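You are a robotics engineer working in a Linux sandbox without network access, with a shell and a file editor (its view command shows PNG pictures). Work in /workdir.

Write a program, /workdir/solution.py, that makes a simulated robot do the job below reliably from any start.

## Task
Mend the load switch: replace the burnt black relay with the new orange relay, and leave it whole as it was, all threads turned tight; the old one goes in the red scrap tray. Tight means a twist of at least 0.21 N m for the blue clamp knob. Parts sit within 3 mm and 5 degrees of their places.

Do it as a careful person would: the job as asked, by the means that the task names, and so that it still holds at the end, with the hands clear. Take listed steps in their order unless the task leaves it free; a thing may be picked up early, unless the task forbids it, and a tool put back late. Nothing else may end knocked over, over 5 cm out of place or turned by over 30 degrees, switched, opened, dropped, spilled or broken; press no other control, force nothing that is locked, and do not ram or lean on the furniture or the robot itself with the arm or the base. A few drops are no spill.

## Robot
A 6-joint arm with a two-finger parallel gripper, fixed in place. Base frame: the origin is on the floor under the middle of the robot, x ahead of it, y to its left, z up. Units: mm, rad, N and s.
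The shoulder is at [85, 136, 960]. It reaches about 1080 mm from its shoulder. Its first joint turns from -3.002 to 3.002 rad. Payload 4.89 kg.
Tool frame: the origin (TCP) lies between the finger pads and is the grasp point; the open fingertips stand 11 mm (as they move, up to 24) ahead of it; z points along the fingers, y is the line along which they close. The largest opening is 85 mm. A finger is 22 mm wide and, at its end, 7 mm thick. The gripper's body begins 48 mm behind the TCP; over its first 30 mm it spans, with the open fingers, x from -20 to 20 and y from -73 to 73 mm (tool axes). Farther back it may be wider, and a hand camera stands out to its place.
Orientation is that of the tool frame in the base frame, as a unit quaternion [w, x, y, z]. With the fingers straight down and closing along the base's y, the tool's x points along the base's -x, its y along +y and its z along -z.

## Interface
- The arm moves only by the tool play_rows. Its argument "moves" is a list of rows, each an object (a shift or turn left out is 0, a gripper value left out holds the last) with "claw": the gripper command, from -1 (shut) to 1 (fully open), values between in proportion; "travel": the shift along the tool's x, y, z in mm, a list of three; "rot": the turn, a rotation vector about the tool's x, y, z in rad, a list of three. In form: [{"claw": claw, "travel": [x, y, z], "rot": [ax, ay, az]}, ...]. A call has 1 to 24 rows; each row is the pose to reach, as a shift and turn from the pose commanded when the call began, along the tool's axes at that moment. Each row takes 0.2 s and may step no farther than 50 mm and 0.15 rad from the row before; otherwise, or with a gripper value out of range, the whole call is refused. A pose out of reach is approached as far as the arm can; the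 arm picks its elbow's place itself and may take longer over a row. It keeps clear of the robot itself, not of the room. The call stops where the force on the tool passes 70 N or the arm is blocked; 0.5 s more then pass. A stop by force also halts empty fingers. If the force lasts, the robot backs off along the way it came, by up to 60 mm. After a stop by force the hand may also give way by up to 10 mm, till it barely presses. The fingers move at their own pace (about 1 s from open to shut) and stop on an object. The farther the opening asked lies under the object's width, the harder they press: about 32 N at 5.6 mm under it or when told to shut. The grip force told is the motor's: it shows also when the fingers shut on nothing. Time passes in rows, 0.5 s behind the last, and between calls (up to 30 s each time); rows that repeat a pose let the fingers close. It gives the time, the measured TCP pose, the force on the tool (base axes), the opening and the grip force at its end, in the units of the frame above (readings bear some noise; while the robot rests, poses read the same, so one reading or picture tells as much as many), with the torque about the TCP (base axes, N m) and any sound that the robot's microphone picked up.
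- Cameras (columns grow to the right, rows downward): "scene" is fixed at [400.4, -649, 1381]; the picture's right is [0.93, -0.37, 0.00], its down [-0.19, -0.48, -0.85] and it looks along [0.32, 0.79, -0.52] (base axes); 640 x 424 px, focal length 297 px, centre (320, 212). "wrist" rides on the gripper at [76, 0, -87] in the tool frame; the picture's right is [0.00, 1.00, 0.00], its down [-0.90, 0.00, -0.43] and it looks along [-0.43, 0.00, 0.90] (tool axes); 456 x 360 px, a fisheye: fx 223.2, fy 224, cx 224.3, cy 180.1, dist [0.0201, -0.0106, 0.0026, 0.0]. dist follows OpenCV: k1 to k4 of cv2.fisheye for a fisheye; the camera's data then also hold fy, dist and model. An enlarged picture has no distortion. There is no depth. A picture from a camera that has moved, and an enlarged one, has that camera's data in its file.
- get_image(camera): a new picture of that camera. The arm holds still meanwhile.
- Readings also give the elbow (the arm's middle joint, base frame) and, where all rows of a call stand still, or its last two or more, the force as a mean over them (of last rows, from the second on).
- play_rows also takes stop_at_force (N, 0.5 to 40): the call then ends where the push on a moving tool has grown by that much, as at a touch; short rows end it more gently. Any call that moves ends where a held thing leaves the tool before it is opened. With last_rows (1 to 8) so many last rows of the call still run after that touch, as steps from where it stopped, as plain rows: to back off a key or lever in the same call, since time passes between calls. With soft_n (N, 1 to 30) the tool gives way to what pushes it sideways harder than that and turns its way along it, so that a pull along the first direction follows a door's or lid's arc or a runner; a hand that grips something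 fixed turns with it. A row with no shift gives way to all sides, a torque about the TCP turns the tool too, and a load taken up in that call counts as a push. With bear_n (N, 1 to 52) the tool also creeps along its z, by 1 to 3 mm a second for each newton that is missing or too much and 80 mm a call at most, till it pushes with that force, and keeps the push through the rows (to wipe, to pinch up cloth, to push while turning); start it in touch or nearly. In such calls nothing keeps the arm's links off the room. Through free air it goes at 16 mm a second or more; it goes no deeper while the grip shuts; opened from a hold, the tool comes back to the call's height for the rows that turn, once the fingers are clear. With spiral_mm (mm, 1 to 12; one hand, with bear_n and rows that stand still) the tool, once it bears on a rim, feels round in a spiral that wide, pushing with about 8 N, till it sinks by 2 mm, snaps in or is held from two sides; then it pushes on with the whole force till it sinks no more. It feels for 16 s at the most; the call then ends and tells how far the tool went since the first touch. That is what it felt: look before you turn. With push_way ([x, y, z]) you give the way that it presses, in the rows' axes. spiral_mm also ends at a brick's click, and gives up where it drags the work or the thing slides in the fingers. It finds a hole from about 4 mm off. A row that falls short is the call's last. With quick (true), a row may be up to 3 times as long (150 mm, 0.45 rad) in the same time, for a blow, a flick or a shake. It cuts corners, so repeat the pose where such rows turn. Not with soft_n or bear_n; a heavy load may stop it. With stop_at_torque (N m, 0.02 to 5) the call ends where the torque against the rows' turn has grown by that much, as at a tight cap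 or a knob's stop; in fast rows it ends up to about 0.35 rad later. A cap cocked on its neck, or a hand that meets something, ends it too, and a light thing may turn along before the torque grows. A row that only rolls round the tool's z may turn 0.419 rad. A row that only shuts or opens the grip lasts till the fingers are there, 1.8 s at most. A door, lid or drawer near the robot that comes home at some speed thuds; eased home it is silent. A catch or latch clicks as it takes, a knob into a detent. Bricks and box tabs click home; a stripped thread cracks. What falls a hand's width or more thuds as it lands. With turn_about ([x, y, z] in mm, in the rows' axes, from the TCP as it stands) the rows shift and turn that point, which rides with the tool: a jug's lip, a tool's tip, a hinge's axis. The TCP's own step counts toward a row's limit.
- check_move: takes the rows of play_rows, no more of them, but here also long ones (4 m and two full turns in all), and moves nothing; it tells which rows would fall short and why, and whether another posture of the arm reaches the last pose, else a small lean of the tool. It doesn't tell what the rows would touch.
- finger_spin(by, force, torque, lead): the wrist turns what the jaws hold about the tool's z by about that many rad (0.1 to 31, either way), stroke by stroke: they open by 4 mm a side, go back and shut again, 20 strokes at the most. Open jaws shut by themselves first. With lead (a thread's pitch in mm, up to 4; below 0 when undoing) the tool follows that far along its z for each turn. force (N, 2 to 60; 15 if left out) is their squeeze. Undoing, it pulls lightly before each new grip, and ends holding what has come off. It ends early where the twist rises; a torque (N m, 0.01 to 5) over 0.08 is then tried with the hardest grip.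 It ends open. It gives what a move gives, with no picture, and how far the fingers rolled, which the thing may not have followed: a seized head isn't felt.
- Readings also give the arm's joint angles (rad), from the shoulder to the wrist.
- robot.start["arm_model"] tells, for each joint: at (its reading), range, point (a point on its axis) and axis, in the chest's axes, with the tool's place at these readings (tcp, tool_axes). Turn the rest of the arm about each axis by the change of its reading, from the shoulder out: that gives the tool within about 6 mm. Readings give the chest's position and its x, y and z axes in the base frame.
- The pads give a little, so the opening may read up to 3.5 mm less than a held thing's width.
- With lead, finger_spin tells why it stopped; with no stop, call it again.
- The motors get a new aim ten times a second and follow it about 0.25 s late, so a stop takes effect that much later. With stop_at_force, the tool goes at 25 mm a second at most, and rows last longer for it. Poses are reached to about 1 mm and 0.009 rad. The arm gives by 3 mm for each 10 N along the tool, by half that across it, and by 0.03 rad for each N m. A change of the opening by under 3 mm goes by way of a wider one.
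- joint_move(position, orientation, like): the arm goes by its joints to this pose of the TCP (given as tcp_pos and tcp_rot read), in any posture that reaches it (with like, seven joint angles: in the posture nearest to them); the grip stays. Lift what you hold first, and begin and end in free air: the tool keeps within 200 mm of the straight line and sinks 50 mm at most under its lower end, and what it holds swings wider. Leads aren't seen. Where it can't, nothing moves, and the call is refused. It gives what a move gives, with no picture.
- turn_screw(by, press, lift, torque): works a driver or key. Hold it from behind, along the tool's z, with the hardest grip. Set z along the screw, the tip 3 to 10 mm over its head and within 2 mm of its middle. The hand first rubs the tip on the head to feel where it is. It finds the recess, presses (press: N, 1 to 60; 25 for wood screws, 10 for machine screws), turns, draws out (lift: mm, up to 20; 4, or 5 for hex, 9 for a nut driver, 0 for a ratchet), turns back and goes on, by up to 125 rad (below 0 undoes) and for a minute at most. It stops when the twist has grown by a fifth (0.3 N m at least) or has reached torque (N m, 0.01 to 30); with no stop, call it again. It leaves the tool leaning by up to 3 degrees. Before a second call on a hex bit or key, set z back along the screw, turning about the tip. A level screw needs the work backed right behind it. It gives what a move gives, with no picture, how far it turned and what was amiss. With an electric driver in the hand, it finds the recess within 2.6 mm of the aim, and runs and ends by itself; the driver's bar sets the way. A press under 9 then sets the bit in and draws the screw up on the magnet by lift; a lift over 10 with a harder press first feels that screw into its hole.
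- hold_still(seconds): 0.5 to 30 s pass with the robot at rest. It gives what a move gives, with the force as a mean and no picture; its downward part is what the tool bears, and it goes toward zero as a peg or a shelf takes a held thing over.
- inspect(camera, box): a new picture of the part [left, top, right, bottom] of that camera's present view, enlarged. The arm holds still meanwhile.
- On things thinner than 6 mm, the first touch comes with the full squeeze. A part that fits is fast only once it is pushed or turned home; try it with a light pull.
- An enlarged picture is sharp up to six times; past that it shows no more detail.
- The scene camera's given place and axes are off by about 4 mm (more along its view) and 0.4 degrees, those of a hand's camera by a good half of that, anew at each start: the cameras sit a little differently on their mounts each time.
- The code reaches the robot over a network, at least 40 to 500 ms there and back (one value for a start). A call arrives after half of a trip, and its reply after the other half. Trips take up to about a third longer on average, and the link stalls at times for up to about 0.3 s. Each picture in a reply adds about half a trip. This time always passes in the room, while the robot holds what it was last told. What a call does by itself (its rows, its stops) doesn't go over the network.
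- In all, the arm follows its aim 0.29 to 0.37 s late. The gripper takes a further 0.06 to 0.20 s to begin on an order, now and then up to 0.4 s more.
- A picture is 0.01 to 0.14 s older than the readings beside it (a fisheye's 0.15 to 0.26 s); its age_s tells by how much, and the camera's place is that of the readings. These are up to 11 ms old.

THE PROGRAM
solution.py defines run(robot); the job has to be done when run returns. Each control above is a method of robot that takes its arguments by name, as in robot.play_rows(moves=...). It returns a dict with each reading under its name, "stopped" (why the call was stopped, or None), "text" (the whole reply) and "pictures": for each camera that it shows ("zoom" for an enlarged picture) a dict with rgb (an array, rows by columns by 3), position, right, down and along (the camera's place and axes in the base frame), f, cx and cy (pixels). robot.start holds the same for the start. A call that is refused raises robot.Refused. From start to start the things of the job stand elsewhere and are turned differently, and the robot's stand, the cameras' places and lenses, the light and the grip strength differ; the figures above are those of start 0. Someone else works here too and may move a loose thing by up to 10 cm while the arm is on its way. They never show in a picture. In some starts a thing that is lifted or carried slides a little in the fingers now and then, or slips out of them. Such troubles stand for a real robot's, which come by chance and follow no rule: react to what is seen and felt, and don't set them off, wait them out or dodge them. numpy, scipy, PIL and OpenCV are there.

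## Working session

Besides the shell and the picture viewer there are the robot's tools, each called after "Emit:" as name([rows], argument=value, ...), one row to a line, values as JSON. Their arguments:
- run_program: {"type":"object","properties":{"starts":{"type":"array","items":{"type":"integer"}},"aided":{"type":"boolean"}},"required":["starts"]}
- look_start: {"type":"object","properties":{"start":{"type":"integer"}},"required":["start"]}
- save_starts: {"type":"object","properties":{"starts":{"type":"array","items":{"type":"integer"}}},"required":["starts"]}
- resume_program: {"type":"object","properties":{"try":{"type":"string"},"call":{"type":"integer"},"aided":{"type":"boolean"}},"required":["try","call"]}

Start 0 reads:
clock: 0.0
tcp_pos: [623.7, 32.7, 1103.1]
tcp_rot: [0.0, 0.0, 1.0, 0.0]
force: [-0.2, 0.1, 0.3]
moment: [-0.06, 0.0, 0.0]
finger_gap: 85.2
gripper_force: 0.1
joint angles: [-0.182, 0.138, 0.0, 1.525, 1.662, 1.571, -0.182]
elbow: [119.2, -6.2, 1381.9]
chest position: [0.1, -0.1, 959.9]
chest axes: [[1.0, 0.0, 0.0], [0.0, 1.0, 0.0], [0.0, 0.0, 1.0]]
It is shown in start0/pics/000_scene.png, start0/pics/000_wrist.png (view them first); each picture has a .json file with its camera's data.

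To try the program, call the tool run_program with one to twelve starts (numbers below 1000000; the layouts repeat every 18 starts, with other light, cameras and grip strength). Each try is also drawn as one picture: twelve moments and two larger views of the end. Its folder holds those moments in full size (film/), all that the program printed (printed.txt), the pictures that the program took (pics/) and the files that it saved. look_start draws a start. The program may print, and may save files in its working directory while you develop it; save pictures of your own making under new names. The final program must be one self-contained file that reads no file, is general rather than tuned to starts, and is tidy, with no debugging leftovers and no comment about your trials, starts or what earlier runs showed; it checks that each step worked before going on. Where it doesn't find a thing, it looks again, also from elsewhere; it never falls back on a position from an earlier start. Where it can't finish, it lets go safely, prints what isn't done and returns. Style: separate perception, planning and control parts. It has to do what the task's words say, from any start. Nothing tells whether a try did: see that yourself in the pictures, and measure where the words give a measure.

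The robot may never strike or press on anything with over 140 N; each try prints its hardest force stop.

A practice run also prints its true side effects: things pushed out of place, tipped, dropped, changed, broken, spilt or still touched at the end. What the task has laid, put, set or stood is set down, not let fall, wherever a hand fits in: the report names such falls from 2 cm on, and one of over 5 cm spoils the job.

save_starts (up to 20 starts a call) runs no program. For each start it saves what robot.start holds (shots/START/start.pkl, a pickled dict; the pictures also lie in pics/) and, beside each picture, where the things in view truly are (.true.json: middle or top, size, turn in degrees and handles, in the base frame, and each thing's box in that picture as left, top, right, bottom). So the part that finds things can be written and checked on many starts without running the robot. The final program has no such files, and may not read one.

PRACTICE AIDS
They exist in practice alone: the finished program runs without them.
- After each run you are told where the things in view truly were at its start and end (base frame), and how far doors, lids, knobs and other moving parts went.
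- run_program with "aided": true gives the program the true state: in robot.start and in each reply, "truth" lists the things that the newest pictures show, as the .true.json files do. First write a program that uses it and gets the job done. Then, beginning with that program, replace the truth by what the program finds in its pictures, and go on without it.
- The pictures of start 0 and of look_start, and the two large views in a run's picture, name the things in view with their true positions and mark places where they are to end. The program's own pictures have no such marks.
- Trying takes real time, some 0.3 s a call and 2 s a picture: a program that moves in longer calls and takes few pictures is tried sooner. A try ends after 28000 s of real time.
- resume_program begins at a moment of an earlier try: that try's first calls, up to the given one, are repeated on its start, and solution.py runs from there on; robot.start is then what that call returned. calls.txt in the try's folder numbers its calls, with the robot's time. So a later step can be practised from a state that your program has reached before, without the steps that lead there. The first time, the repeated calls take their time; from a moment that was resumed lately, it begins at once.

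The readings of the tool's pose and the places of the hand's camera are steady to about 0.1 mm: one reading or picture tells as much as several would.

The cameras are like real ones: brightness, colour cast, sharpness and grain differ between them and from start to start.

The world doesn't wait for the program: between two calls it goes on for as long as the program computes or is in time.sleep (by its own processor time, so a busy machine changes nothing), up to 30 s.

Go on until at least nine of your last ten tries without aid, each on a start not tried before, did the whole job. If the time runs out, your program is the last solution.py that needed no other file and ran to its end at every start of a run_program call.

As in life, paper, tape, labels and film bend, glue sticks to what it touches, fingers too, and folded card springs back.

```bash
cd /workdir; ls -laR . | head -50; cat start0/pics/*.json; nproc; python3 --version
```

```text
.:
total 16
drwxr-xr-x  4 agent agent 4096 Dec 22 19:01 .
drwxr-xr-x 22 root  root  4096 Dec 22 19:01 ..
drwxr-xr-x  2 agent agent 4096 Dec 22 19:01 pics
drwxr-xr-x  3 agent agent 4096 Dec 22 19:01 start0

./pics:
total 8
drwxr-xr-x 2 agent agent 4096 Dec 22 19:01 .
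drwxr-xr-x 4 agent agent 4096 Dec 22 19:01 ..

./start0:
total 12
drwxr-xr-x 3 agent agent 4096 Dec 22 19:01 .
drwxr-xr-x 4 agent agent 4096 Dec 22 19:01 ..
drwxr-xr-x 2 agent agent 4096 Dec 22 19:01 pics

./start0/pics:
total 592
drwxr-xr-x 2 agent agent   4096 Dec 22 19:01 .
drwxr-xr-x 3 agent agent   4096 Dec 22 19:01 ..
-rw-r--r-- 1 agent agent    197 Jan  1  1970 000_scene.json
-rw-r--r-- 1 agent agent 376294 Jan  1  1970 000_scene.png
-rw-r--r-- 1 agent agent    267 Jan  1  1970 000_wrist.json
-rw-r--r-- 1 agent agent 209881 Jan  1  1970 000_wrist.png
{"position": [400.4, -649.0, 1381.0], "right": [0.9285, -0.3713, 0.0], "down": [-0.1931, -0.4829, -0.8541], "along": [0.3171, 0.7931, -0.5201], "f": 296.8, "cx": 320.0, "cy": 212.0, "age_s": 0.042}{"position": [548.6, 31.8, 1190.0], "right": [0.0011, 1.0, -0.0009], "down": [0.9027, -0.0006, 0.4304], "along": [0.4304, -0.0013, -0.9027], "f": 223.2, "cx": 224.3, "cy": 180.1, "fy": 224.0, "dist": [0.0201, -0.0106, 0.0026, 0.0], "model": "fisheye", "age_s": 0.217}2
Python 3.13.15
```

View /workdir/start0/pics/000_scene.png

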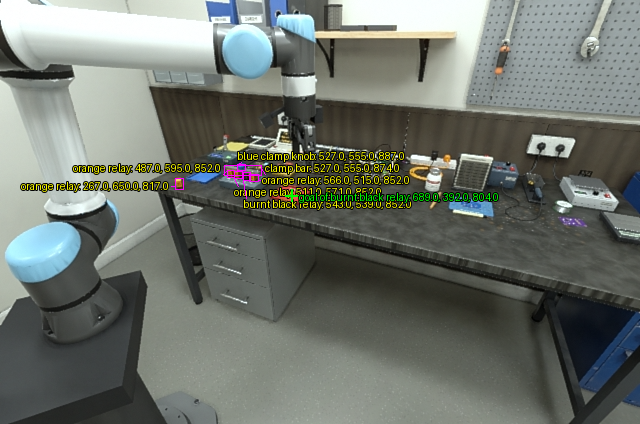

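View /workdir/start0/pics/000_wrist.png

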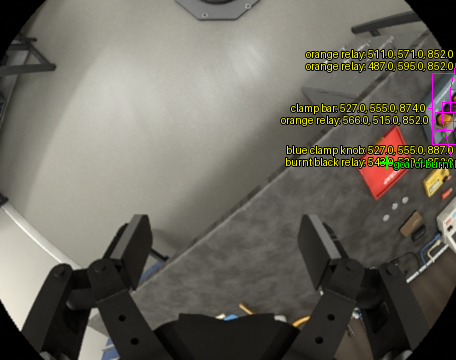

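Emit:
save_starts(starts=[0,1,2,3,4,5,6,7,8,9,10,11,12,13,14,15,16,17])

```text
shots/0: start.pkl, pics/000_scene.true.json, pics/000_wrist.true.json
shots/1: start.pkl, pics/000_scene.true.json, pics/000_wrist.true.json
shots/2: start.pkl, pics/000_scene.true.json, pics/000_wrist.true.json
shots/3: start.pkl, pics/000_scene.true.json, pics/000_wrist.true.json
shots/4: start.pkl, pics/000_scene.true.json, pics/000_wrist.true.json
shots/5: start.pkl, pics/000_scene.true.json, pics/000_wrist.true.json
shots/6: start.pkl, pics/000_scene.true.json, pics/000_wrist.true.json
shots/7: start.pkl, pics/000_scene.true.json, pics/000_wrist.true.json
shots/8: start.pkl, pics/000_scene.true.json, pics/000_wrist.true.json
shots/9: start.pkl, pics/000_scene.true.json, pics/000_wrist.true.json
shots/10: start.pkl, pics/000_scene.true.json, pics/000_wrist.true.json
shots/11: start.pkl, pics/000_scene.true.json, pics/000_wrist.true.json
shots/12: start.pkl, pics/000_scene.true.json, pics/000_wrist.true.json
shots/13: start.pkl, pics/000_scene.true.json, pics/000_wrist.true.json
shots/14: start.pkl, pics/000_scene.true.json, pics/000_wrist.true.json
shots/15: start.pkl, pics/000_scene.true.json, pics/000_wrist.true.json
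shots/16: start.pkl, pics/000_scene.true.json, pics/000_wrist.true.json
shots/17: start.pkl, pics/000_scene.true.json, pics/000_wrist.true.json
```

Emit:
look_start(start=1)

```text
clock: 0.0
tcp_pos: [348.7, 506.4, 1059.6]
tcp_rot: [0.0, 0.0, 1.0, 0.0]
force: [0.2, 0.6, -0.6]
moment: [0.02, 0.02, 0.0]
finger_gap: 85.1
gripper_force: 0.0
joint angles: [0.82, 0.195, 0.0, 1.569, 1.765, 1.571, 0.82]
elbow: [109.5, 67.1, 1374.9]
chest position: [-0.2, 0.1, 959.9]
chest axes: [[1.0, 0.0, 0.0], [0.0, 1.0, 0.0], [0.0, 0.0, 1.0]]
pictures: runs/002_start1/pics/000_scene.png, runs/002_start1/pics/000_wrist.png
```

```bash
cd /workdir; ls -R shots/0 runs; cat shots/0/pics/000_scene.true.json; echo; cat shots/0/pics/000_wrist.true.json; python3 -c "
import pickle
d=pickle.load(open('shots/0/start.pkl','rb'))
for k,v in d.items():
    if k!='pictures': print(k,v)
    else:
        for c,p in v.items(): print(c,{a:b for a,b in p.items() if a!='rgb'})
"; pip list 2>/dev/null
```

```text
runs:
002_start1

runs/002_start1:
pics

runs/002_start1/pics:
000_scene.json
000_scene.png
000_wrist.json
000_wrist.png

shots/0:
pics
start.pkl

shots/0/pics:
000_scene.json
000_scene.png
000_scene.true.json
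000_wrist.json
000_wrist.png
000_wrist.true.json
{"time_s": 0.0, "things": [{"name": "clamp bar", "centre": [527.0, 555.0, 874.0], "size": [174.0, 18.0, 10.0], "yaw": -45.0, "tilt": 0, "foot_top_z": [869.0, 879.0], "box": [224, 165, 261, 175]}, {"name": "orange relay", "centre": [487.0, 595.0, 852.0], "size": [21.0, 27.0, 35.0], "yaw": -45.0, "tilt": 0, "foot_top_z": [834.0, 869.0], "box": [227, 170, 234, 177]}, {"name": "orange relay", "centre": [511.0, 571.0, 852.0], "size": [21.0, 27.0, 35.0], "yaw": -45.0, "tilt": 0, "foot_top_z": [834.0, 869.0], "box": [234, 171, 242, 178]}, {"name": "orange relay", "centre": [267.0, 650.0, 817.0], "size": [21.0, 27.0, 35.0], "yaw": 178.0, "tilt": 0, "foot_top_z": [800.0, 835.0], "box": [175, 178, 183, 189]}, {"name": "orange relay", "centre": [566.0, 515.0, 852.0], "size": [21.0, 27.0, 35.0], "yaw": -45.0, "tilt": 0, "foot_top_z": [834.0, 869.0], "box": [249, 174, 258, 181]}, {"name": "blue clamp knob", "centre": [527.0, 555.0, 887.0], "size": [30.0, 30.0, 17.0], "yaw": -45.0, "tilt": 0, "foot_top_z": [879.0, 896.0], "box": [237, 164, 245, 170]}, {"name": "burnt black relay", "centre": [543.0, 539.0, 852.0], "size": [21.0, 27.0, 35.0], "yaw": -45.0, "tilt": 0, "foot_top_z": [834.0, 869.0], "box": [243, 172, 250, 180]}, {"name": "red scrap tray", "top": [689.0, 392.0, 804.0], "size": [120.0, 110.0], "yaw": -45.0}]}
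{"time_s": 0.0, "things": [{"name": "clamp bar", "centre": [527.0, 555.0, 874.0], "size": [174.0, 18.0, 10.0], "yaw": -45.0, "tilt": 0, "foot_top_z": [869.0, 879.0], "box": [432, 73, 479, 144]}, {"name": "orange relay", "centre": [487.0, 595.0, 852.0], "size": [21.0, 27.0, 35.0], "yaw": -45.0, "tilt": 0, "foot_top_z": [834.0, 869.0], "box": [456, 81, 473, 102]}, {"name": "orange relay", "centre": [511.0, 571.0, 852.0], "size": [21.0, 27.0, 35.0], "yaw": -45.0, "tilt": 0, "foot_top_z": [834.0, 869.0], "box": [450, 89, 469, 112]}, {"name": "orange relay", "centre": [267.0, 650.0, 817.0], "size": [21.0, 27.0, 35.0], "yaw": 178.0, "tilt": 0, "foot_top_z": [800.0, 835.0]}, {"name": "orange relay", "centre": [566.0, 515.0, 852.0], "size": [21.0, 27.0, 35.0], "yaw": -45.0, "tilt": 0, "foot_top_z": [834.0, 869.0], "box": [435, 112, 453, 130]}, {"name": "blue clamp knob", "centre": [527.0, 555.0, 887.0], "size": [30.0, 30.0, 17.0], "yaw": -45.0, "tilt": 0, "foot_top_z": [879.0, 896.0], "box": [460, 100, 475, 121]}, {"name": "burnt black relay", "centre": [543.0, 539.0, 852.0], "size": [21.0, 27.0, 35.0], "yaw": -45.0, "tilt": 0, "foot_top_z": [834.0, 869.0], "box": [442, 102, 460, 121]}, {"name": "red scrap tray", "top": [689.0, 392.0, 804.0], "size": [120.0, 110.0], "yaw": -45.0}]}stopped None
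text clock: 0.0
tcp_pos: [623.7, 32.7, 1103.1]
tcp_rot: [0.0, 0.0, 1.0, 0.0]
force: [-0.2, 0.1, 0.3]
moment: [-0.06, 0.0, 0.0]
finger_gap: 85.2
gripper_force: 0.1
joint angles: [-0.182, 0.138, 0.0, 1.525, 1.662, 1.571, -0.182]
elbow: [119.2, -6.2, 1381.9]
chest position: [0.1, -0.1, 959.9]
chest axes: [[1.0, 0.0, 0.0], [0.0, 1.0, 0.0], [0.0, 0.0, 1.0]]
clock 0.0
tcp_pos [623.7, 32.7, 1103.1]
tcp_rot [0.0, 0.0, 1.0, 0.0]
force [-0.2, 0.1, 0.3]
moment [-0.06, 0.0, 0.0]
finger_gap 85.2
gripper_force 0.1
joint angles [-0.182, 0.138, 0.0, 1.525, 1.662, 1.571, -0.182]
elbow [119.2, -6.2, 1381.9]
chest position [0.1, -0.1, 959.9]
chest axes [[1.0, 0.0, 0.0], [0.0, 1.0, 0.0], [0.0, 0.0, 1.0]]
scene {'position': array([ 400.4, -649. , 1381. ]), 'right': array([ 0.9285, -0.3713,  0.    ]), 'down': array([-0.1931, -0.4829, -0.8541]), 'along': array([ 0.3171,  0.7931, -0.5201]), 'f': 296.8, 'cx': 320.0, 'cy': 212.0, 'age_s': 0.042}
wrist {'position': array([ 548.6,   31.8, 1190. ]), 'right': array([ 1.1e-03,  1.0e+00, -9.0e-04]), 'down': array([ 9.027e-01, -6.000e-04,  4.304e-01]), 'along': array([ 0.4304, -0.0013, -0.9027]), 'f': 223.2, 'cx': 224.3, 'cy': 180.1, 'fy': 224.0, 'dist': array([ 0.0201, -0.0106,  0.0026,  0.    ]), 'model': 'fisheye', 'age_s': 0.217}
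arm_model {'at': [-0.18151, 0.13736, 0.0, 1.52472, 1.66208, 1.5708, -0.18134], 'range': [[-2.96706, 2.96706], [-1.65806, 1.95477], [0.0, 0.0], [0.03491, 2.86234], [-1.15192, 4.76475], [-2.96706, 2.96706], [-3.05433, 3.05433]], 'point': [[60.0, 0.0, 0.0], [84.9, 135.7, 0.0], [84.9, 135.7, 0.0], [118.5, -3.6, 421.0], [502.5, -74.0, 385.3], [525.4, 50.9, 385.3], [623.7, 32.8, 285.3]], 'axis': [[0.0, 0.0, 1.0], [0.1804, 0.9836, 0.0], [0.0, 0.0, 0.0], [0.1804, 0.9836, 0.0], [-0.1804, -0.9836, 0.0], [-0.9836, 0.1804, 0.0], [0.0, 0.0, -1.0]], 'slides': [False, False, False, False, False, False, False], 'tcp': [623.7, 32.8, 143.2], 'tool_axes': [[-1.0, 0.0, 0.0], [0.0, 1.0, 0.0], [0.0, 0.0, -1.0]]}
```

View /workdir/runs/002_start1/pics/000_scene.png

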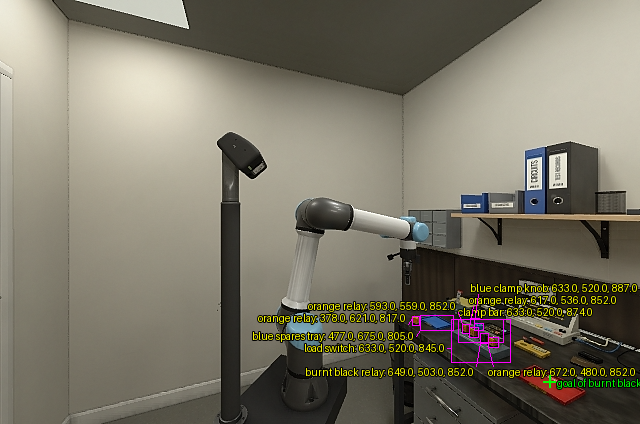

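View /workdir/runs/002_start1/pics/000_wrist.png

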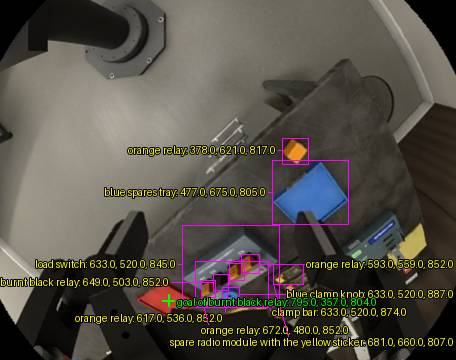

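```bash
cd /workdir; python3 -c "
import pickle,json,numpy as np
from PIL import Image
for s in range(18):
    d=pickle.load(open(f'shots/{s}/start.pkl','rb'))
    print('==',s,d['tcp_pos'],d['tcp_rot'],d['joint angles'],d['chest position'],d['arm_model']['point'][1], 'scene',d['pictures']['scene']['position'],d['pictures']['scene']['f'],d['pictures']['scene']['rgb'].shape, d['pictures']['wrist']['f'],d['pictures']['wrist']['rgb'].shape,d['pictures']['wrist']['position']-d['tcp_pos'],d['pictures']['wrist']['along'],d['pictures']['wrist'].get('model'))
    seen=set()
    for c in ('scene','wrist'):
        for t in json.load(open(f'shots/{s}/pics/000_{c}.true.json'))['things']:
            k=(t['name'],tuple(t.get('centre',t.get('top'))))
            if k in seen: continue
            seen.add(k)
            print('   ',t['name'],k[1],t['size'],t['yaw'],{a:b for a,b in t.items() if a not in ('name','centre','top','size','yaw','box','tilt')})
for g in range(3):
    ims=[]
    for s in range(g*6,g*6+6):
        d=pickle.load(open(f'shots/{s}/start.pkl','rb'))
        ims.append(Image.fromarray(d['pictures']['scene']['rgb']))
    M=Image.new('RGB',(1920,960))
    for i,im in enumerate(ims): M.paste(im,((i%3)*640,(i//3)*480))
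    M.save(f'pics/scene{g}.png')
M=Image.new('RGB',(456*5,360*4))
for s in range(18):
    d=pickle.load(open(f'shots/{s}/start.pkl','rb'))
    M.paste(Image.fromarray(d['pictures']['wrist']['rgb']),((s%5)*456,(s//5)*360))
M.save('pics/wrists.png')
"
```

```text
== 0 [623.7, 32.7, 1103.1] [0.0, 0.0, 1.0, 0.0] [-0.182, 0.138, 0.0, 1.525, 1.662, 1.571, -0.182] [0.1, -0.1, 959.9] [84.9, 135.7, 0.0] scene [ 400.4 -649.  1381. ] 296.8 (424, 640, 3) 223.2 (360, 456, 3) [-75.1  -0.9  86.9] [ 0.4304 -0.0013 -0.9027] fisheye
    clamp bar (527.0, 555.0, 874.0) [174.0, 18.0, 10.0] -45.0 {'foot_top_z': [869.0, 879.0]}
    orange relay (487.0, 595.0, 852.0) [21.0, 27.0, 35.0] -45.0 {'foot_top_z': [834.0, 869.0]}
    orange relay (511.0, 571.0, 852.0) [21.0, 27.0, 35.0] -45.0 {'foot_top_z': [834.0, 869.0]}
    orange relay (267.0, 650.0, 817.0) [21.0, 27.0, 35.0] 178.0 {'foot_top_z': [800.0, 835.0]}
    orange relay (566.0, 515.0, 852.0) [21.0, 27.0, 35.0] -45.0 {'foot_top_z': [834.0, 869.0]}
    blue clamp knob (527.0, 555.0, 887.0) [30.0, 30.0, 17.0] -45.0 {'foot_top_z': [879.0, 896.0]}
    burnt black relay (543.0, 539.0, 852.0) [21.0, 27.0, 35.0] -45.0 {'foot_top_z': [834.0, 869.0]}
    red scrap tray (689.0, 392.0, 804.0) [120.0, 110.0] -45.0 {}
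== 1 [348.7, 506.4, 1059.6] [0.0, 0.0, 1.0, 0.0] [0.82, 0.195, 0.0, 1.569, 1.765, 1.571, 0.82] [-0.2, 0.1, 959.9] [-41.0, 94.1, 0.0] scene [ 399.5 -648.8 1381.6] 224.5 (424, 640, 3) 223.2 (360, 456, 3) [-74.9  -0.5  87. ] [ 4.299e-01 -8.000e-04 -9.029e-01] fisheye
    clamp bar (633.0, 520.0, 874.0) [174.0, 18.0, 10.0] -45.0 {'foot_top_z': [869.0, 879.0]}
    orange relay (593.0, 559.0, 852.0) [21.0, 27.0, 35.0] -45.0 {'foot_top_z': [834.0, 869.0]}
    orange relay (617.0, 536.0, 852.0) [21.0, 27.0, 35.0] -45.0 {'foot_top_z': [834.0, 869.0]}
    orange relay (378.0, 621.0, 817.0) [21.0, 27.0, 35.0] -122.0 {'foot_top_z': [800.0, 835.0]}
    orange relay (672.0, 480.0, 852.0) [21.0, 27.0, 35.0] -45.0 {'foot_top_z': [834.0, 869.0]}
    blue clamp knob (633.0, 520.0, 887.0) [30.0, 30.0, 17.0] -45.0 {'foot_top_z': [879.0, 896.0]}
    burnt black relay (649.0, 503.0, 852.0) [21.0, 27.0, 35.0] -45.0 {'foot_top_z': [834.0, 869.0]}
    red scrap tray (795.0, 357.0, 804.0) [120.0, 110.0] -45.0 {}
    blue spares tray (477.0, 675.0, 805.0) [110.0, 110.0, 11.0] -45.0 {'foot_top_z': [800.0, 811.0]}
    load switch (633.0, 520.0, 845.0) [180.0, 104.0, 91.0] -45.0 {'foot_top_z': [800.0, 891.0]}
    spare radio module with the yellow sticker (681.0, 660.0, 807.0) [66.0, 31.0, 9.0] -48.0 {'foot_top_z': [802.0, 811.0]}
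== 2 [555.7, -73.2, 1102.1] [0.0, 0.0, 1.0, 0.0] [-0.417, -0.016, 0.0, 1.691, 1.676, 1.571, -0.419] [0.0, 0.1, 959.8] [116.0, 126.1, 0.0] scene [ 220.7  499.9 1540.6] 297.5 (424, 640, 3) 223.2 (360, 456, 3) [-75.3   0.9  86.9] [ 4.308e-01 -4.000e-04 -9.025e-01] fisheye
    clamp bar (668.0, 485.0, 874.0) [174.0, 18.0, 10.0] -45.0 {'foot_top_z': [869.0, 879.0]}
    orange relay (628.0, 524.0, 852.0) [21.0, 27.0, 35.0] -45.0 {'foot_top_z': [834.0, 869.0]}
    orange relay (652.0, 501.0, 852.0) [21.0, 27.0, 35.0] -45.0 {'foot_top_z': [834.0, 869.0]}
    orange relay (458.0, 575.0, 817.0) [21.0, 27.0, 35.0] 54.0 {'foot_top_z': [800.0, 835.0]}
    orange relay (708.0, 445.0, 852.0) [21.0, 27.0, 35.0] -45.0 {'foot_top_z': [834.0, 869.0]}
    blue clamp knob (668.0, 485.0, 887.0) [30.0, 30.0, 17.0] -45.0 {'foot_top_z': [879.0, 896.0]}
    burnt black relay (684.0, 468.0, 852.0) [21.0, 27.0, 35.0] -45.0 {'foot_top_z': [834.0, 869.0]}
    red scrap tray (831.0, 322.0, 804.0) [120.0, 110.0] -45.0 {}
== 3 [405.8, 345.5, 1157.9] [0.0, 0.0, 1.0, 0.0] [0.508, -0.051, 0.0, 1.581, 1.531, 1.571, 0.508] [0.2, -0.1, 960.0] [-7.0, 120.6, 0.0] scene [ 220.1  499.7 1540.5] 268.6 (424, 640, 3) 223.2 (360, 456, 3) [-74.9  -1.   86.8] [ 4.313e-01  2.000e-04 -9.022e-01] fisheye
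    clamp bar (633.0, 590.0, 874.0) [174.0, 18.0, 10.0] -45.0 {'foot_top_z': [869.0, 879.0]}
    orange relay (593.0, 630.0, 852.0) [21.0, 27.0, 35.0] -45.0 {'foot_top_z': [834.0, 869.0]}
    orange relay (617.0, 607.0, 852.0) [21.0, 27.0, 35.0] -45.0 {'foot_top_z': [834.0, 869.0]}
    orange relay (359.0, 717.0, 817.0) [21.0, 27.0, 35.0] 128.0 {'foot_top_z': [800.0, 835.0]}
    orange relay (672.0, 551.0, 852.0) [21.0, 27.0, 35.0] -45.0 {'foot_top_z': [834.0, 869.0]}
    blue clamp knob (633.0, 590.0, 887.0) [30.0, 30.0, 17.0] -45.0 {'foot_top_z': [879.0, 896.0]}
    burnt black relay (649.0, 574.0, 852.0) [21.0, 27.0, 35.0] -45.0 {'foot_top_z': [834.0, 869.0]}
    red scrap tray (795.0, 428.0, 804.0) [120.0, 110.0] -45.0 {}
== 4 [418.2, 418.4, 1091.4] [0.0, 0.0, 1.0, 0.0] [0.616, 0.106, 0.0, 1.59, 1.696, 1.571, 0.616] [-0.0, 0.0, 960.0] [-19.8, 112.6, 0.0] scene [ 220.6 -499.1 1381. ] 282.2 (424, 640, 3) 223.2 (360, 456, 3) [-74.2  -0.6  86.6] [ 4.300e-01 -1.000e-04 -9.028e-01] fisheye
    clamp bar (598.0, 484.0, 874.0) [174.0, 18.0, 10.0] -45.0 {'foot_top_z': [869.0, 879.0]}
    orange relay (558.0, 524.0, 852.0) [21.0, 27.0, 35.0] -45.0 {'foot_top_z': [834.0, 869.0]}
    orange relay (581.0, 501.0, 852.0) [21.0, 27.0, 35.0] -45.0 {'foot_top_z': [834.0, 869.0]}
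    orange relay (434.0, 701.0, 817.0) [21.0, 27.0, 35.0] -174.0 {'foot_top_z': [800.0, 835.0]}
    orange relay (637.0, 445.0, 852.0) [21.0, 27.0, 35.0] -45.0 {'foot_top_z': [834.0, 869.0]}
    blue clamp knob (598.0, 484.0, 887.0) [30.0, 30.0, 17.0] -45.0 {'foot_top_z': [879.0, 896.0]}
    burnt black relay (614.0, 468.0, 852.0) [21.0, 27.0, 35.0] -45.0 {'foot_top_z': [834.0, 869.0]}
    red scrap tray (760.0, 322.0, 804.0) [120.0, 110.0] -45.0 {}
    load switch (598.0, 484.0, 845.0) [180.0, 104.0, 91.0] -45.0 {'foot_top_z': [800.0, 891.0]}
    blue spares tray (404.0, 624.0, 805.0) [110.0, 110.0, 11.0] -79.0 {'foot_top_z': [800.0, 811.0]}
    spare radio module with the yellow sticker (646.0, 624.0, 807.0) [66.0, 31.0, 9.0] -48.0 {'foot_top_z': [802.0, 811.0]}
== 5 [208.0, 494.1, 1072.4] [0.0, 0.0, 1.0, 0.0] [1.018, 0.03, 0.0, 1.723, 1.752, 1.571, 1.018] [0.2, -0.2, 960.0] [-57.4, 72.6, 0.0] scene [ 220.  -649.1 1540.8] 317.4 (424, 640, 3) 223.2 (360, 456, 3) [-76.6   0.6  86.8] [ 4.305e-01 -2.000e-04 -9.026e-01] fisheye
    clamp bar (562.0, 661.0, 874.0) [174.0, 18.0, 10.0] -45.0 {'foot_top_z': [869.0, 879.0]}
    orange relay (523.0, 701.0, 852.0) [21.0, 27.0, 35.0] -45.0 {'foot_top_z': [834.0, 869.0]}
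    orange relay (546.0, 677.0, 852.0) [21.0, 27.0, 35.0] -45.0 {'foot_top_z': [834.0, 869.0]}
    orange relay (594.0, 487.0, 817.0) [21.0, 27.0, 35.0] 122.0 {'foot_top_z': [800.0, 835.0]}
    orange relay (602.0, 622.0, 852.0) [21.0, 27.0, 35.0] -45.0 {'foot_top_z': [834.0, 869.0]}
    blue clamp knob (562.0, 661.0, 887.0) [30.0, 30.0, 17.0] -45.0 {'foot_top_z': [879.0, 896.0]}
    burnt black relay (578.0, 645.0, 852.0) [21.0, 27.0, 35.0] -45.0 {'foot_top_z': [834.0, 869.0]}
    red scrap tray (725.0, 499.0, 804.0) [120.0, 110.0] -45.0 {}
== 6 [389.2, 496.6, 1100.7] [0.0, 0.0, 1.0, 0.0] [0.759, 0.213, 0.0, 1.44, 1.655, 1.571, 0.759] [-0.1, 0.1, 960.0] [-34.9, 100.2, 0.0] scene [  50.6 -649.1 1541. ] 324.5 (424, 640, 3) 223.2 (360, 456, 3) [-76.3   1.3  86.9] [ 4.306e-01 -8.000e-04 -9.025e-01] fisheye
    clamp bar (633.0, 520.0, 874.0) [174.0, 18.0, 10.0] -45.0 {'foot_top_z': [869.0, 879.0]}
    orange relay (593.0, 559.0, 852.0) [21.0, 27.0, 35.0] -45.0 {'foot_top_z': [834.0, 869.0]}
    orange relay (617.0, 536.0, 852.0) [21.0, 27.0, 35.0] -45.0 {'foot_top_z': [834.0, 869.0]}
    orange relay (485.0, 555.0, 817.0) [21.0, 27.0, 35.0] 93.0 {'foot_top_z': [800.0, 835.0]}
    orange relay (672.0, 480.0, 852.0) [21.0, 27.0, 35.0] -45.0 {'foot_top_z': [834.0, 869.0]}
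    blue clamp knob (633.0, 520.0, 887.0) [30.0, 30.0, 17.0] -45.0 {'foot_top_z': [879.0, 896.0]}
    burnt black relay (649.0, 503.0, 852.0) [21.0, 27.0, 35.0] -45.0 {'foot_top_z': [834.0, 869.0]}
    red scrap tray (795.0, 357.0, 804.0) [120.0, 110.0] -45.0 {}
    blue spares tray (477.0, 675.0, 805.0) [110.0, 110.0, 11.0] -45.0 {'foot_top_z': [800.0, 811.0]}
    load switch (633.0, 520.0, 845.0) [180.0, 104.0, 91.0] -45.0 {'foot_top_z': [800.0, 891.0]}
    spare radio module with the yellow sticker (681.0, 660.0, 807.0) [66.0, 31.0, 9.0] -48.0 {'foot_top_z': [802.0, 811.0]}
== 7 [154.5, 542.4, 1132.2] [0.0, 0.0, 1.0, 0.0] [1.152, 0.099, 0.0, 1.494, 1.593, 1.571, 1.152] [-0.1, -0.1, 959.9] [-66.1, 56.0, 0.0] scene [ 400.7 -649.2 1381. ] 231.8 (424, 640, 3) 223.2 (360, 456, 3) [-74.3  -0.5  86.8] [ 0.4298 -0.0018 -0.903 ] fisheye
    clamp bar (562.0, 590.0, 874.0) [174.0, 18.0, 10.0] -45.0 {'foot_top_z': [869.0, 879.0]}
    orange relay (523.0, 630.0, 852.0) [21.0, 27.0, 35.0] -45.0 {'foot_top_z': [834.0, 869.0]}
    orange relay (546.0, 607.0, 852.0) [21.0, 27.0, 35.0] -45.0 {'foot_top_z': [834.0, 869.0]}
    orange relay (489.0, 706.0, 817.0) [21.0, 27.0, 35.0] 61.0 {'foot_top_z': [800.0, 835.0]}
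    orange relay (602.0, 551.0, 852.0) [21.0, 27.0, 35.0] -45.0 {'foot_top_z': [834.0, 869.0]}
    blue clamp knob (562.0, 590.0, 887.0) [30.0, 30.0, 17.0] -45.0 {'foot_top_z': [879.0, 896.0]}
    burnt black relay (578.0, 574.0, 852.0) [21.0, 27.0, 35.0] -45.0 {'foot_top_z': [834.0, 869.0]}
    red scrap tray (725.0, 428.0, 804.0) [120.0, 110.0] -45.0 {}
== 8 [280.4, 516.8, 1143.3] [0.0, 0.0, 1.0, 0.0] [0.927, 0.126, 0.0, 1.435, 1.562, 1.571, 0.927] [-0.2, -0.0, 960.1] [-50.4, 82.8, 0.0] scene [ 220.7 -499.3 1381. ] 271.1 (424, 640, 3) 223.2 (360, 456, 3) [-75.5   1.1  86.6] [ 4.312e-01 -5.000e-04 -9.023e-01] fisheye
    clamp bar (598.0, 555.0, 874.0) [174.0, 18.0, 10.0] -45.0 {'foot_top_z': [869.0, 879.0]}
    orange relay (558.0, 595.0, 852.0) [21.0, 27.0, 35.0] -45.0 {'foot_top_z': [834.0, 869.0]}
    orange relay (581.0, 571.0, 852.0) [21.0, 27.0, 35.0] -45.0 {'foot_top_z': [834.0, 869.0]}
    orange relay (462.0, 807.0, 817.0) [21.0, 27.0, 35.0] -96.0 {'foot_top_z': [800.0, 835.0]}
    orange relay (637.0, 515.0, 852.0) [21.0, 27.0, 35.0] -45.0 {'foot_top_z': [834.0, 869.0]}
    blue clamp knob (598.0, 555.0, 887.0) [30.0, 30.0, 17.0] -45.0 {'foot_top_z': [879.0, 896.0]}
    burnt black relay (614.0, 539.0, 852.0) [21.0, 27.0, 35.0] -45.0 {'foot_top_z': [834.0, 869.0]}
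    red scrap tray (760.0, 392.0, 804.0) [120.0, 110.0] -45.0 {}
    blue spares tray (442.0, 711.0, 805.0) [110.0, 110.0, 11.0] -45.0 {'foot_top_z': [800.0, 811.0]}
== 9 [523.2, 240.5, 1153.7] [0.0, 0.0, 1.0, 0.0] [0.22, 0.03, 0.0, 1.513, 1.543, 1.571, 0.218] [-0.1, -0.1, 960.0] [29.9, 134.7, 0.0] scene [ 400.8 -649.1 1541.1] 308.0 (424, 640, 3) 223.2 (360, 456, 3) [-74.6   1.1  86.9] [ 4.313e-01  1.000e-04 -9.022e-01] fisheye
    clamp bar (527.0, 626.0, 874.0) [174.0, 18.0, 10.0] -45.0 {'foot_top_z': [869.0, 879.0]}
    orange relay (487.0, 665.0, 852.0) [21.0, 27.0, 35.0] -45.0 {'foot_top_z': [834.0, 869.0]}
    orange relay (511.0, 642.0, 852.0) [21.0, 27.0, 35.0] -45.0 {'foot_top_z': [834.0, 869.0]}
    orange relay (388.0, 620.0, 817.0) [21.0, 27.0, 35.0] -115.0 {'foot_top_z': [800.0, 835.0]}
    orange relay (566.0, 586.0, 852.0) [21.0, 27.0, 35.0] -45.0 {'foot_top_z': [834.0, 869.0]}
    blue clamp knob (527.0, 626.0, 887.0) [30.0, 30.0, 17.0] -45.0 {'foot_top_z': [879.0, 896.0]}
    burnt black relay (543.0, 610.0, 852.0) [21.0, 27.0, 35.0] -45.0 {'foot_top_z': [834.0, 869.0]}
    red scrap tray (689.0, 463.0, 804.0) [120.0, 110.0] -45.0 {}
    red scrap tray (689.0, 463.0, 805.0) [130.0, 120.0, 11.0] -45.0 {'foot_top_z': [800.0, 811.0]}
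== 10 [596.6, 55.0, 1115.5] [0.0, -0.001, 1.0, 0.0] [-0.15, 0.073, 0.0, 1.564, 1.639, 1.571, -0.15] [0.1, 0.1, 960.0] [80.5, 136.5, 0.0] scene [ 220.8  500.1 1540.8] 250.8 (424, 640, 3) 223.2 (360, 456, 3) [-75.1   1.1  86.6] [ 4.308e-01  8.000e-04 -9.025e-01] fisheye
    clamp bar (739.0, 555.0, 874.0) [174.0, 18.0, 10.0] -45.0 {'foot_top_z': [869.0, 879.0]}
    orange relay (699.0, 595.0, 852.0) [21.0, 27.0, 35.0] -45.0 {'foot_top_z': [834.0, 869.0]}
    orange relay (722.0, 572.0, 852.0) [21.0, 27.0, 35.0] -45.0 {'foot_top_z': [834.0, 869.0]}
    orange relay (641.0, 776.0, 817.0) [21.0, 27.0, 35.0] 34.0 {'foot_top_z': [800.0, 835.0]}
    orange relay (778.0, 516.0, 852.0) [21.0, 27.0, 35.0] -45.0 {'foot_top_z': [834.0, 869.0]}
    blue clamp knob (739.0, 555.0, 887.0) [30.0, 30.0, 17.0] -45.0 {'foot_top_z': [879.0, 896.0]}
    burnt black relay (755.0, 539.0, 852.0) [21.0, 27.0, 35.0] -45.0 {'foot_top_z': [834.0, 869.0]}
    red scrap tray (901.0, 393.0, 804.0) [120.0, 110.0] -45.0 {}
== 11 [564.3, 66.6, 1065.0] [0.0, 0.0, 1.0, 0.0] [-0.136, 0.016, 0.0, 1.756, 1.77, 1.571, -0.136] [0.1, -0.0, 960.0] [78.7, 136.7, 0.0] scene [ 220.8 -499.1 1381.3] 239.2 (424, 640, 3) 223.2 (360, 456, 3) [-76.9   0.3  87.1] [ 0.4283 -0.0011 -0.9036] fisheye
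    clamp bar (562.0, 591.0, 874.0) [174.0, 18.0, 10.0] -45.0 {'foot_top_z': [869.0, 879.0]}
    orange relay (522.0, 630.0, 852.0) [21.0, 27.0, 35.0] -45.0 {'foot_top_z': [834.0, 869.0]}
    orange relay (546.0, 607.0, 852.0) [21.0, 27.0, 35.0] -45.0 {'foot_top_z': [834.0, 869.0]}
    orange relay (440.0, 646.0, 817.0) [21.0, 27.0, 35.0] 26.0 {'foot_top_z': [800.0, 835.0]}
    orange relay (602.0, 551.0, 852.0) [21.0, 27.0, 35.0] -45.0 {'foot_top_z': [834.0, 869.0]}
    blue clamp knob (562.0, 591.0, 887.0) [30.0, 30.0, 17.0] -45.0 {'foot_top_z': [879.0, 896.0]}
    burnt black relay (578.0, 574.0, 852.0) [21.0, 27.0, 35.0] -45.0 {'foot_top_z': [834.0, 869.0]}
    red scrap tray (725.0, 428.0, 804.0) [120.0, 110.0] -45.0 {}
== 12 [529.9, 65.8, 1066.2] [0.0, 0.0, 1.0, 0.0] [-0.148, -0.07, 0.0, 1.834, 1.765, 1.571, -0.148] [0.1, -0.1, 960.1] [80.3, 136.5, 0.0] scene [  50.6  499.6 1540.6] 322.3 (424, 640, 3) 223.2 (360, 456, 3) [-74.9   1.2  87. ] [ 0.4298  0.0016 -0.9029] fisheye
    clamp bar (703.0, 591.0, 874.0) [174.0, 18.0, 10.0] -45.0 {'foot_top_z': [869.0, 879.0]}
    orange relay (664.0, 630.0, 852.0) [21.0, 27.0, 35.0] -45.0 {'foot_top_z': [834.0, 869.0]}
    orange relay (687.0, 607.0, 852.0) [21.0, 27.0, 35.0] -45.0 {'foot_top_z': [834.0, 869.0]}
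    orange relay (589.0, 566.0, 817.0) [21.0, 27.0, 35.0] 3.0 {'foot_top_z': [800.0, 835.0]}
    orange relay (743.0, 551.0, 852.0) [21.0, 27.0, 35.0] -45.0 {'foot_top_z': [834.0, 869.0]}
    blue clamp knob (703.0, 591.0, 887.0) [30.0, 30.0, 17.0] -45.0 {'foot_top_z': [879.0, 896.0]}
    burnt black relay (720.0, 574.0, 852.0) [21.0, 27.0, 35.0] -45.0 {'foot_top_z': [834.0, 869.0]}
    red scrap tray (866.0, 428.0, 804.0) [120.0, 110.0] -45.0 {}
== 13 [422.0, 459.5, 1126.8] [0.0, 0.0, 1.0, 0.0] [0.672, 0.183, 0.0, 1.41, 1.593, 1.571, 0.672] [-0.0, 0.0, 959.9] [-25.9, 108.0, 0.0] scene [  51.   499.7 1380.9] 268.7 (424, 640, 3) 223.2 (360, 456, 3) [-77.2  -0.2  86.7] [ 0.4313  0.0011 -0.9022] fisheye
    clamp bar (562.0, 591.0, 874.0) [174.0, 18.0, 10.0] -45.0 {'foot_top_z': [869.0, 879.0]}
    orange relay (522.0, 630.0, 852.0) [21.0, 27.0, 35.0] -45.0 {'foot_top_z': [834.0, 869.0]}
    orange relay (546.0, 607.0, 852.0) [21.0, 27.0, 35.0] -45.0 {'foot_top_z': [834.0, 869.0]}
    orange relay (490.0, 788.0, 821.0) [21.0, 27.0, 35.0] -2.0 {'foot_top_z': [804.0, 839.0]}
    orange relay (602.0, 551.0, 852.0) [21.0, 27.0, 35.0] -45.0 {'foot_top_z': [834.0, 869.0]}
    blue clamp knob (562.0, 591.0, 887.0) [30.0, 30.0, 17.0] -45.0 {'foot_top_z': [879.0, 896.0]}
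    burnt black relay (578.0, 574.0, 852.0) [21.0, 27.0, 35.0] -45.0 {'foot_top_z': [834.0, 869.0]}
    red scrap tray (725.0, 428.0, 804.0) [120.0, 110.0] -45.0 {}
    load switch (562.0, 591.0, 845.0) [180.0, 104.0, 91.0] -45.0 {'foot_top_z': [800.0, 891.0]}
    red scrap tray (725.0, 428.0, 805.0) [130.0, 120.0, 11.0] -45.0 {'foot_top_z': [800.0, 811.0]}
== 14 [586.3, 198.1, 1077.7] [0.0, 0.0, 1.0, 0.0] [0.119, 0.14, 0.0, 1.588, 1.728, 1.571, 0.119] [-0.1, 0.0, 960.0] [43.5, 137.0, 0.0] scene [ 220.6  500.3 1540.5] 284.4 (424, 640, 3) 223.2 (360, 456, 3) [-76.2   1.1  86.9] [ 0.4314 -0.0019 -0.9021] fisheye
    clamp bar (633.0, 590.0, 874.0) [174.0, 18.0, 10.0] -45.0 {'foot_top_z': [869.0, 879.0]}
    orange relay (593.0, 630.0, 852.0) [21.0, 27.0, 35.0] -45.0 {'foot_top_z': [834.0, 869.0]}
    orange relay (617.0, 607.0, 852.0) [21.0, 27.0, 35.0] -45.0 {'foot_top_z': [834.0, 869.0]}
    orange relay (356.0, 702.0, 817.0) [21.0, 27.0, 35.0] -97.0 {'foot_top_z': [800.0, 835.0]}
    orange relay (672.0, 551.0, 852.0) [21.0, 27.0, 35.0] -45.0 {'foot_top_z': [834.0, 869.0]}
    blue clamp knob (633.0, 590.0, 887.0) [30.0, 30.0, 17.0] -45.0 {'foot_top_z': [879.0, 896.0]}
    burnt black relay (649.0, 574.0, 852.0) [21.0, 27.0, 35.0] -45.0 {'foot_top_z': [834.0, 869.0]}
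    red scrap tray (795.0, 428.0, 804.0) [120.0, 110.0] -45.0 {}
    red scrap tray (795.0, 428.0, 805.0) [130.0, 120.0, 11.0] -45.0 {'foot_top_z': [800.0, 811.0]}
== 15 [75.6, 524.0, 1130.9] [0.0, 0.0, 1.0, 0.0] [1.283, 0.035, 0.0, 1.566, 1.6, 1.571, 1.283] [-0.1, -0.0, 960.2] [-72.3, 39.3, 0.0] scene [ 220.6 -499.2 1381. ] 246.0 (424, 640, 3) 223.2 (360, 456, 3) [-76.4   0.9  86.8] [ 0.4302  0.0011 -0.9028] fisheye
    clamp bar (704.0, 590.0, 874.0) [174.0, 18.0, 10.0] -45.0 {'foot_top_z': [869.0, 879.0]}
    orange relay (664.0, 630.0, 852.0) [21.0, 27.0, 35.0] -45.0 {'foot_top_z': [834.0, 869.0]}
    orange relay (687.0, 607.0, 852.0) [21.0, 27.0, 35.0] -45.0 {'foot_top_z': [834.0, 869.0]}
    orange relay (463.0, 797.0, 817.0) [21.0, 27.0, 35.0] -9.0 {'foot_top_z': [800.0, 835.0]}
    burnt black relay (720.0, 574.0, 852.0) [21.0, 27.0, 35.0] -45.0 {'foot_top_z': [834.0, 869.0]}
    red scrap tray (866.0, 428.0, 804.0) [120.0, 110.0] -45.0 {}
== 16 [346.1, 335.9, 1148.4] [0.0, 0.0, 1.0, 0.0] [0.557, -0.169, 0.0, 1.71, 1.541, 1.571, 0.557] [-0.1, -0.2, 959.9] [-12.9, 117.1, 0.0] scene [ 220.2 -498.9 1381. ] 248.0 (424, 640, 3) 223.2 (360, 456, 3) [-77.3  -0.1  87.1] [ 0.4304  0.0022 -0.9026] fisheye
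    clamp bar (562.0, 590.0, 874.0) [174.0, 18.0, 10.0] -45.0 {'foot_top_z': [869.0, 879.0]}
    orange relay (523.0, 630.0, 852.0) [21.0, 27.0, 35.0] -45.0 {'foot_top_z': [834.0, 869.0]}
    orange relay (546.0, 607.0, 852.0) [21.0, 27.0, 35.0] -45.0 {'foot_top_z': [834.0, 869.0]}
    orange relay (376.0, 611.0, 817.0) [21.0, 27.0, 35.0] -23.0 {'foot_top_z': [800.0, 835.0]}
    orange relay (602.0, 551.0, 852.0) [21.0, 27.0, 35.0] -45.0 {'foot_top_z': [834.0, 869.0]}
    blue clamp knob (562.0, 590.0, 887.0) [30.0, 30.0, 17.0] -45.0 {'foot_top_z': [879.0, 896.0]}
    burnt black relay (578.0, 574.0, 852.0) [21.0, 27.0, 35.0] -45.0 {'foot_top_z': [834.0, 869.0]}
    red scrap tray (725.0, 428.0, 804.0) [120.0, 110.0] -45.0 {}
== 17 [598.1, 154.3, 1106.6] [0.0, 0.0, 1.0, 0.0] [0.037, 0.126, 0.0, 1.531, 1.655, 1.571, 0.037] [0.1, 0.0, 960.0] [54.9, 137.9, 0.0] scene [ 219.8 -499.  1380.9] 242.8 (424, 640, 3) 223.2 (360, 456, 3) [-76.5  -1.3  86.8] [ 0.4301  0.0017 -0.9027] fisheye
    clamp bar (597.0, 626.0, 874.0) [174.0, 18.0, 10.0] -45.0 {'foot_top_z': [869.0, 879.0]}
    orange relay (558.0, 666.0, 852.0) [21.0, 27.0, 35.0] -45.0 {'foot_top_z': [834.0, 869.0]}
    orange relay (581.0, 642.0, 852.0) [21.0, 27.0, 35.0] -45.0 {'foot_top_z': [834.0, 869.0]}
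    orange relay (392.0, 788.0, 817.0) [21.0, 27.0, 35.0] 24.0 {'foot_top_z': [800.0, 835.0]}
    orange relay (637.0, 586.0, 852.0) [21.0, 27.0, 35.0] -45.0 {'foot_top_z': [834.0, 869.0]}
    blue clamp knob (597.0, 626.0, 887.0) [30.0, 30.0, 17.0] -45.0 {'foot_top_z': [879.0, 896.0]}
    burnt black relay (614.0, 610.0, 852.0) [21.0, 27.0, 35.0] -45.0 {'foot_top_z': [834.0, 869.0]}
    red scrap tray (760.0, 463.0, 804.0) [120.0, 110.0] -45.0 {}
```

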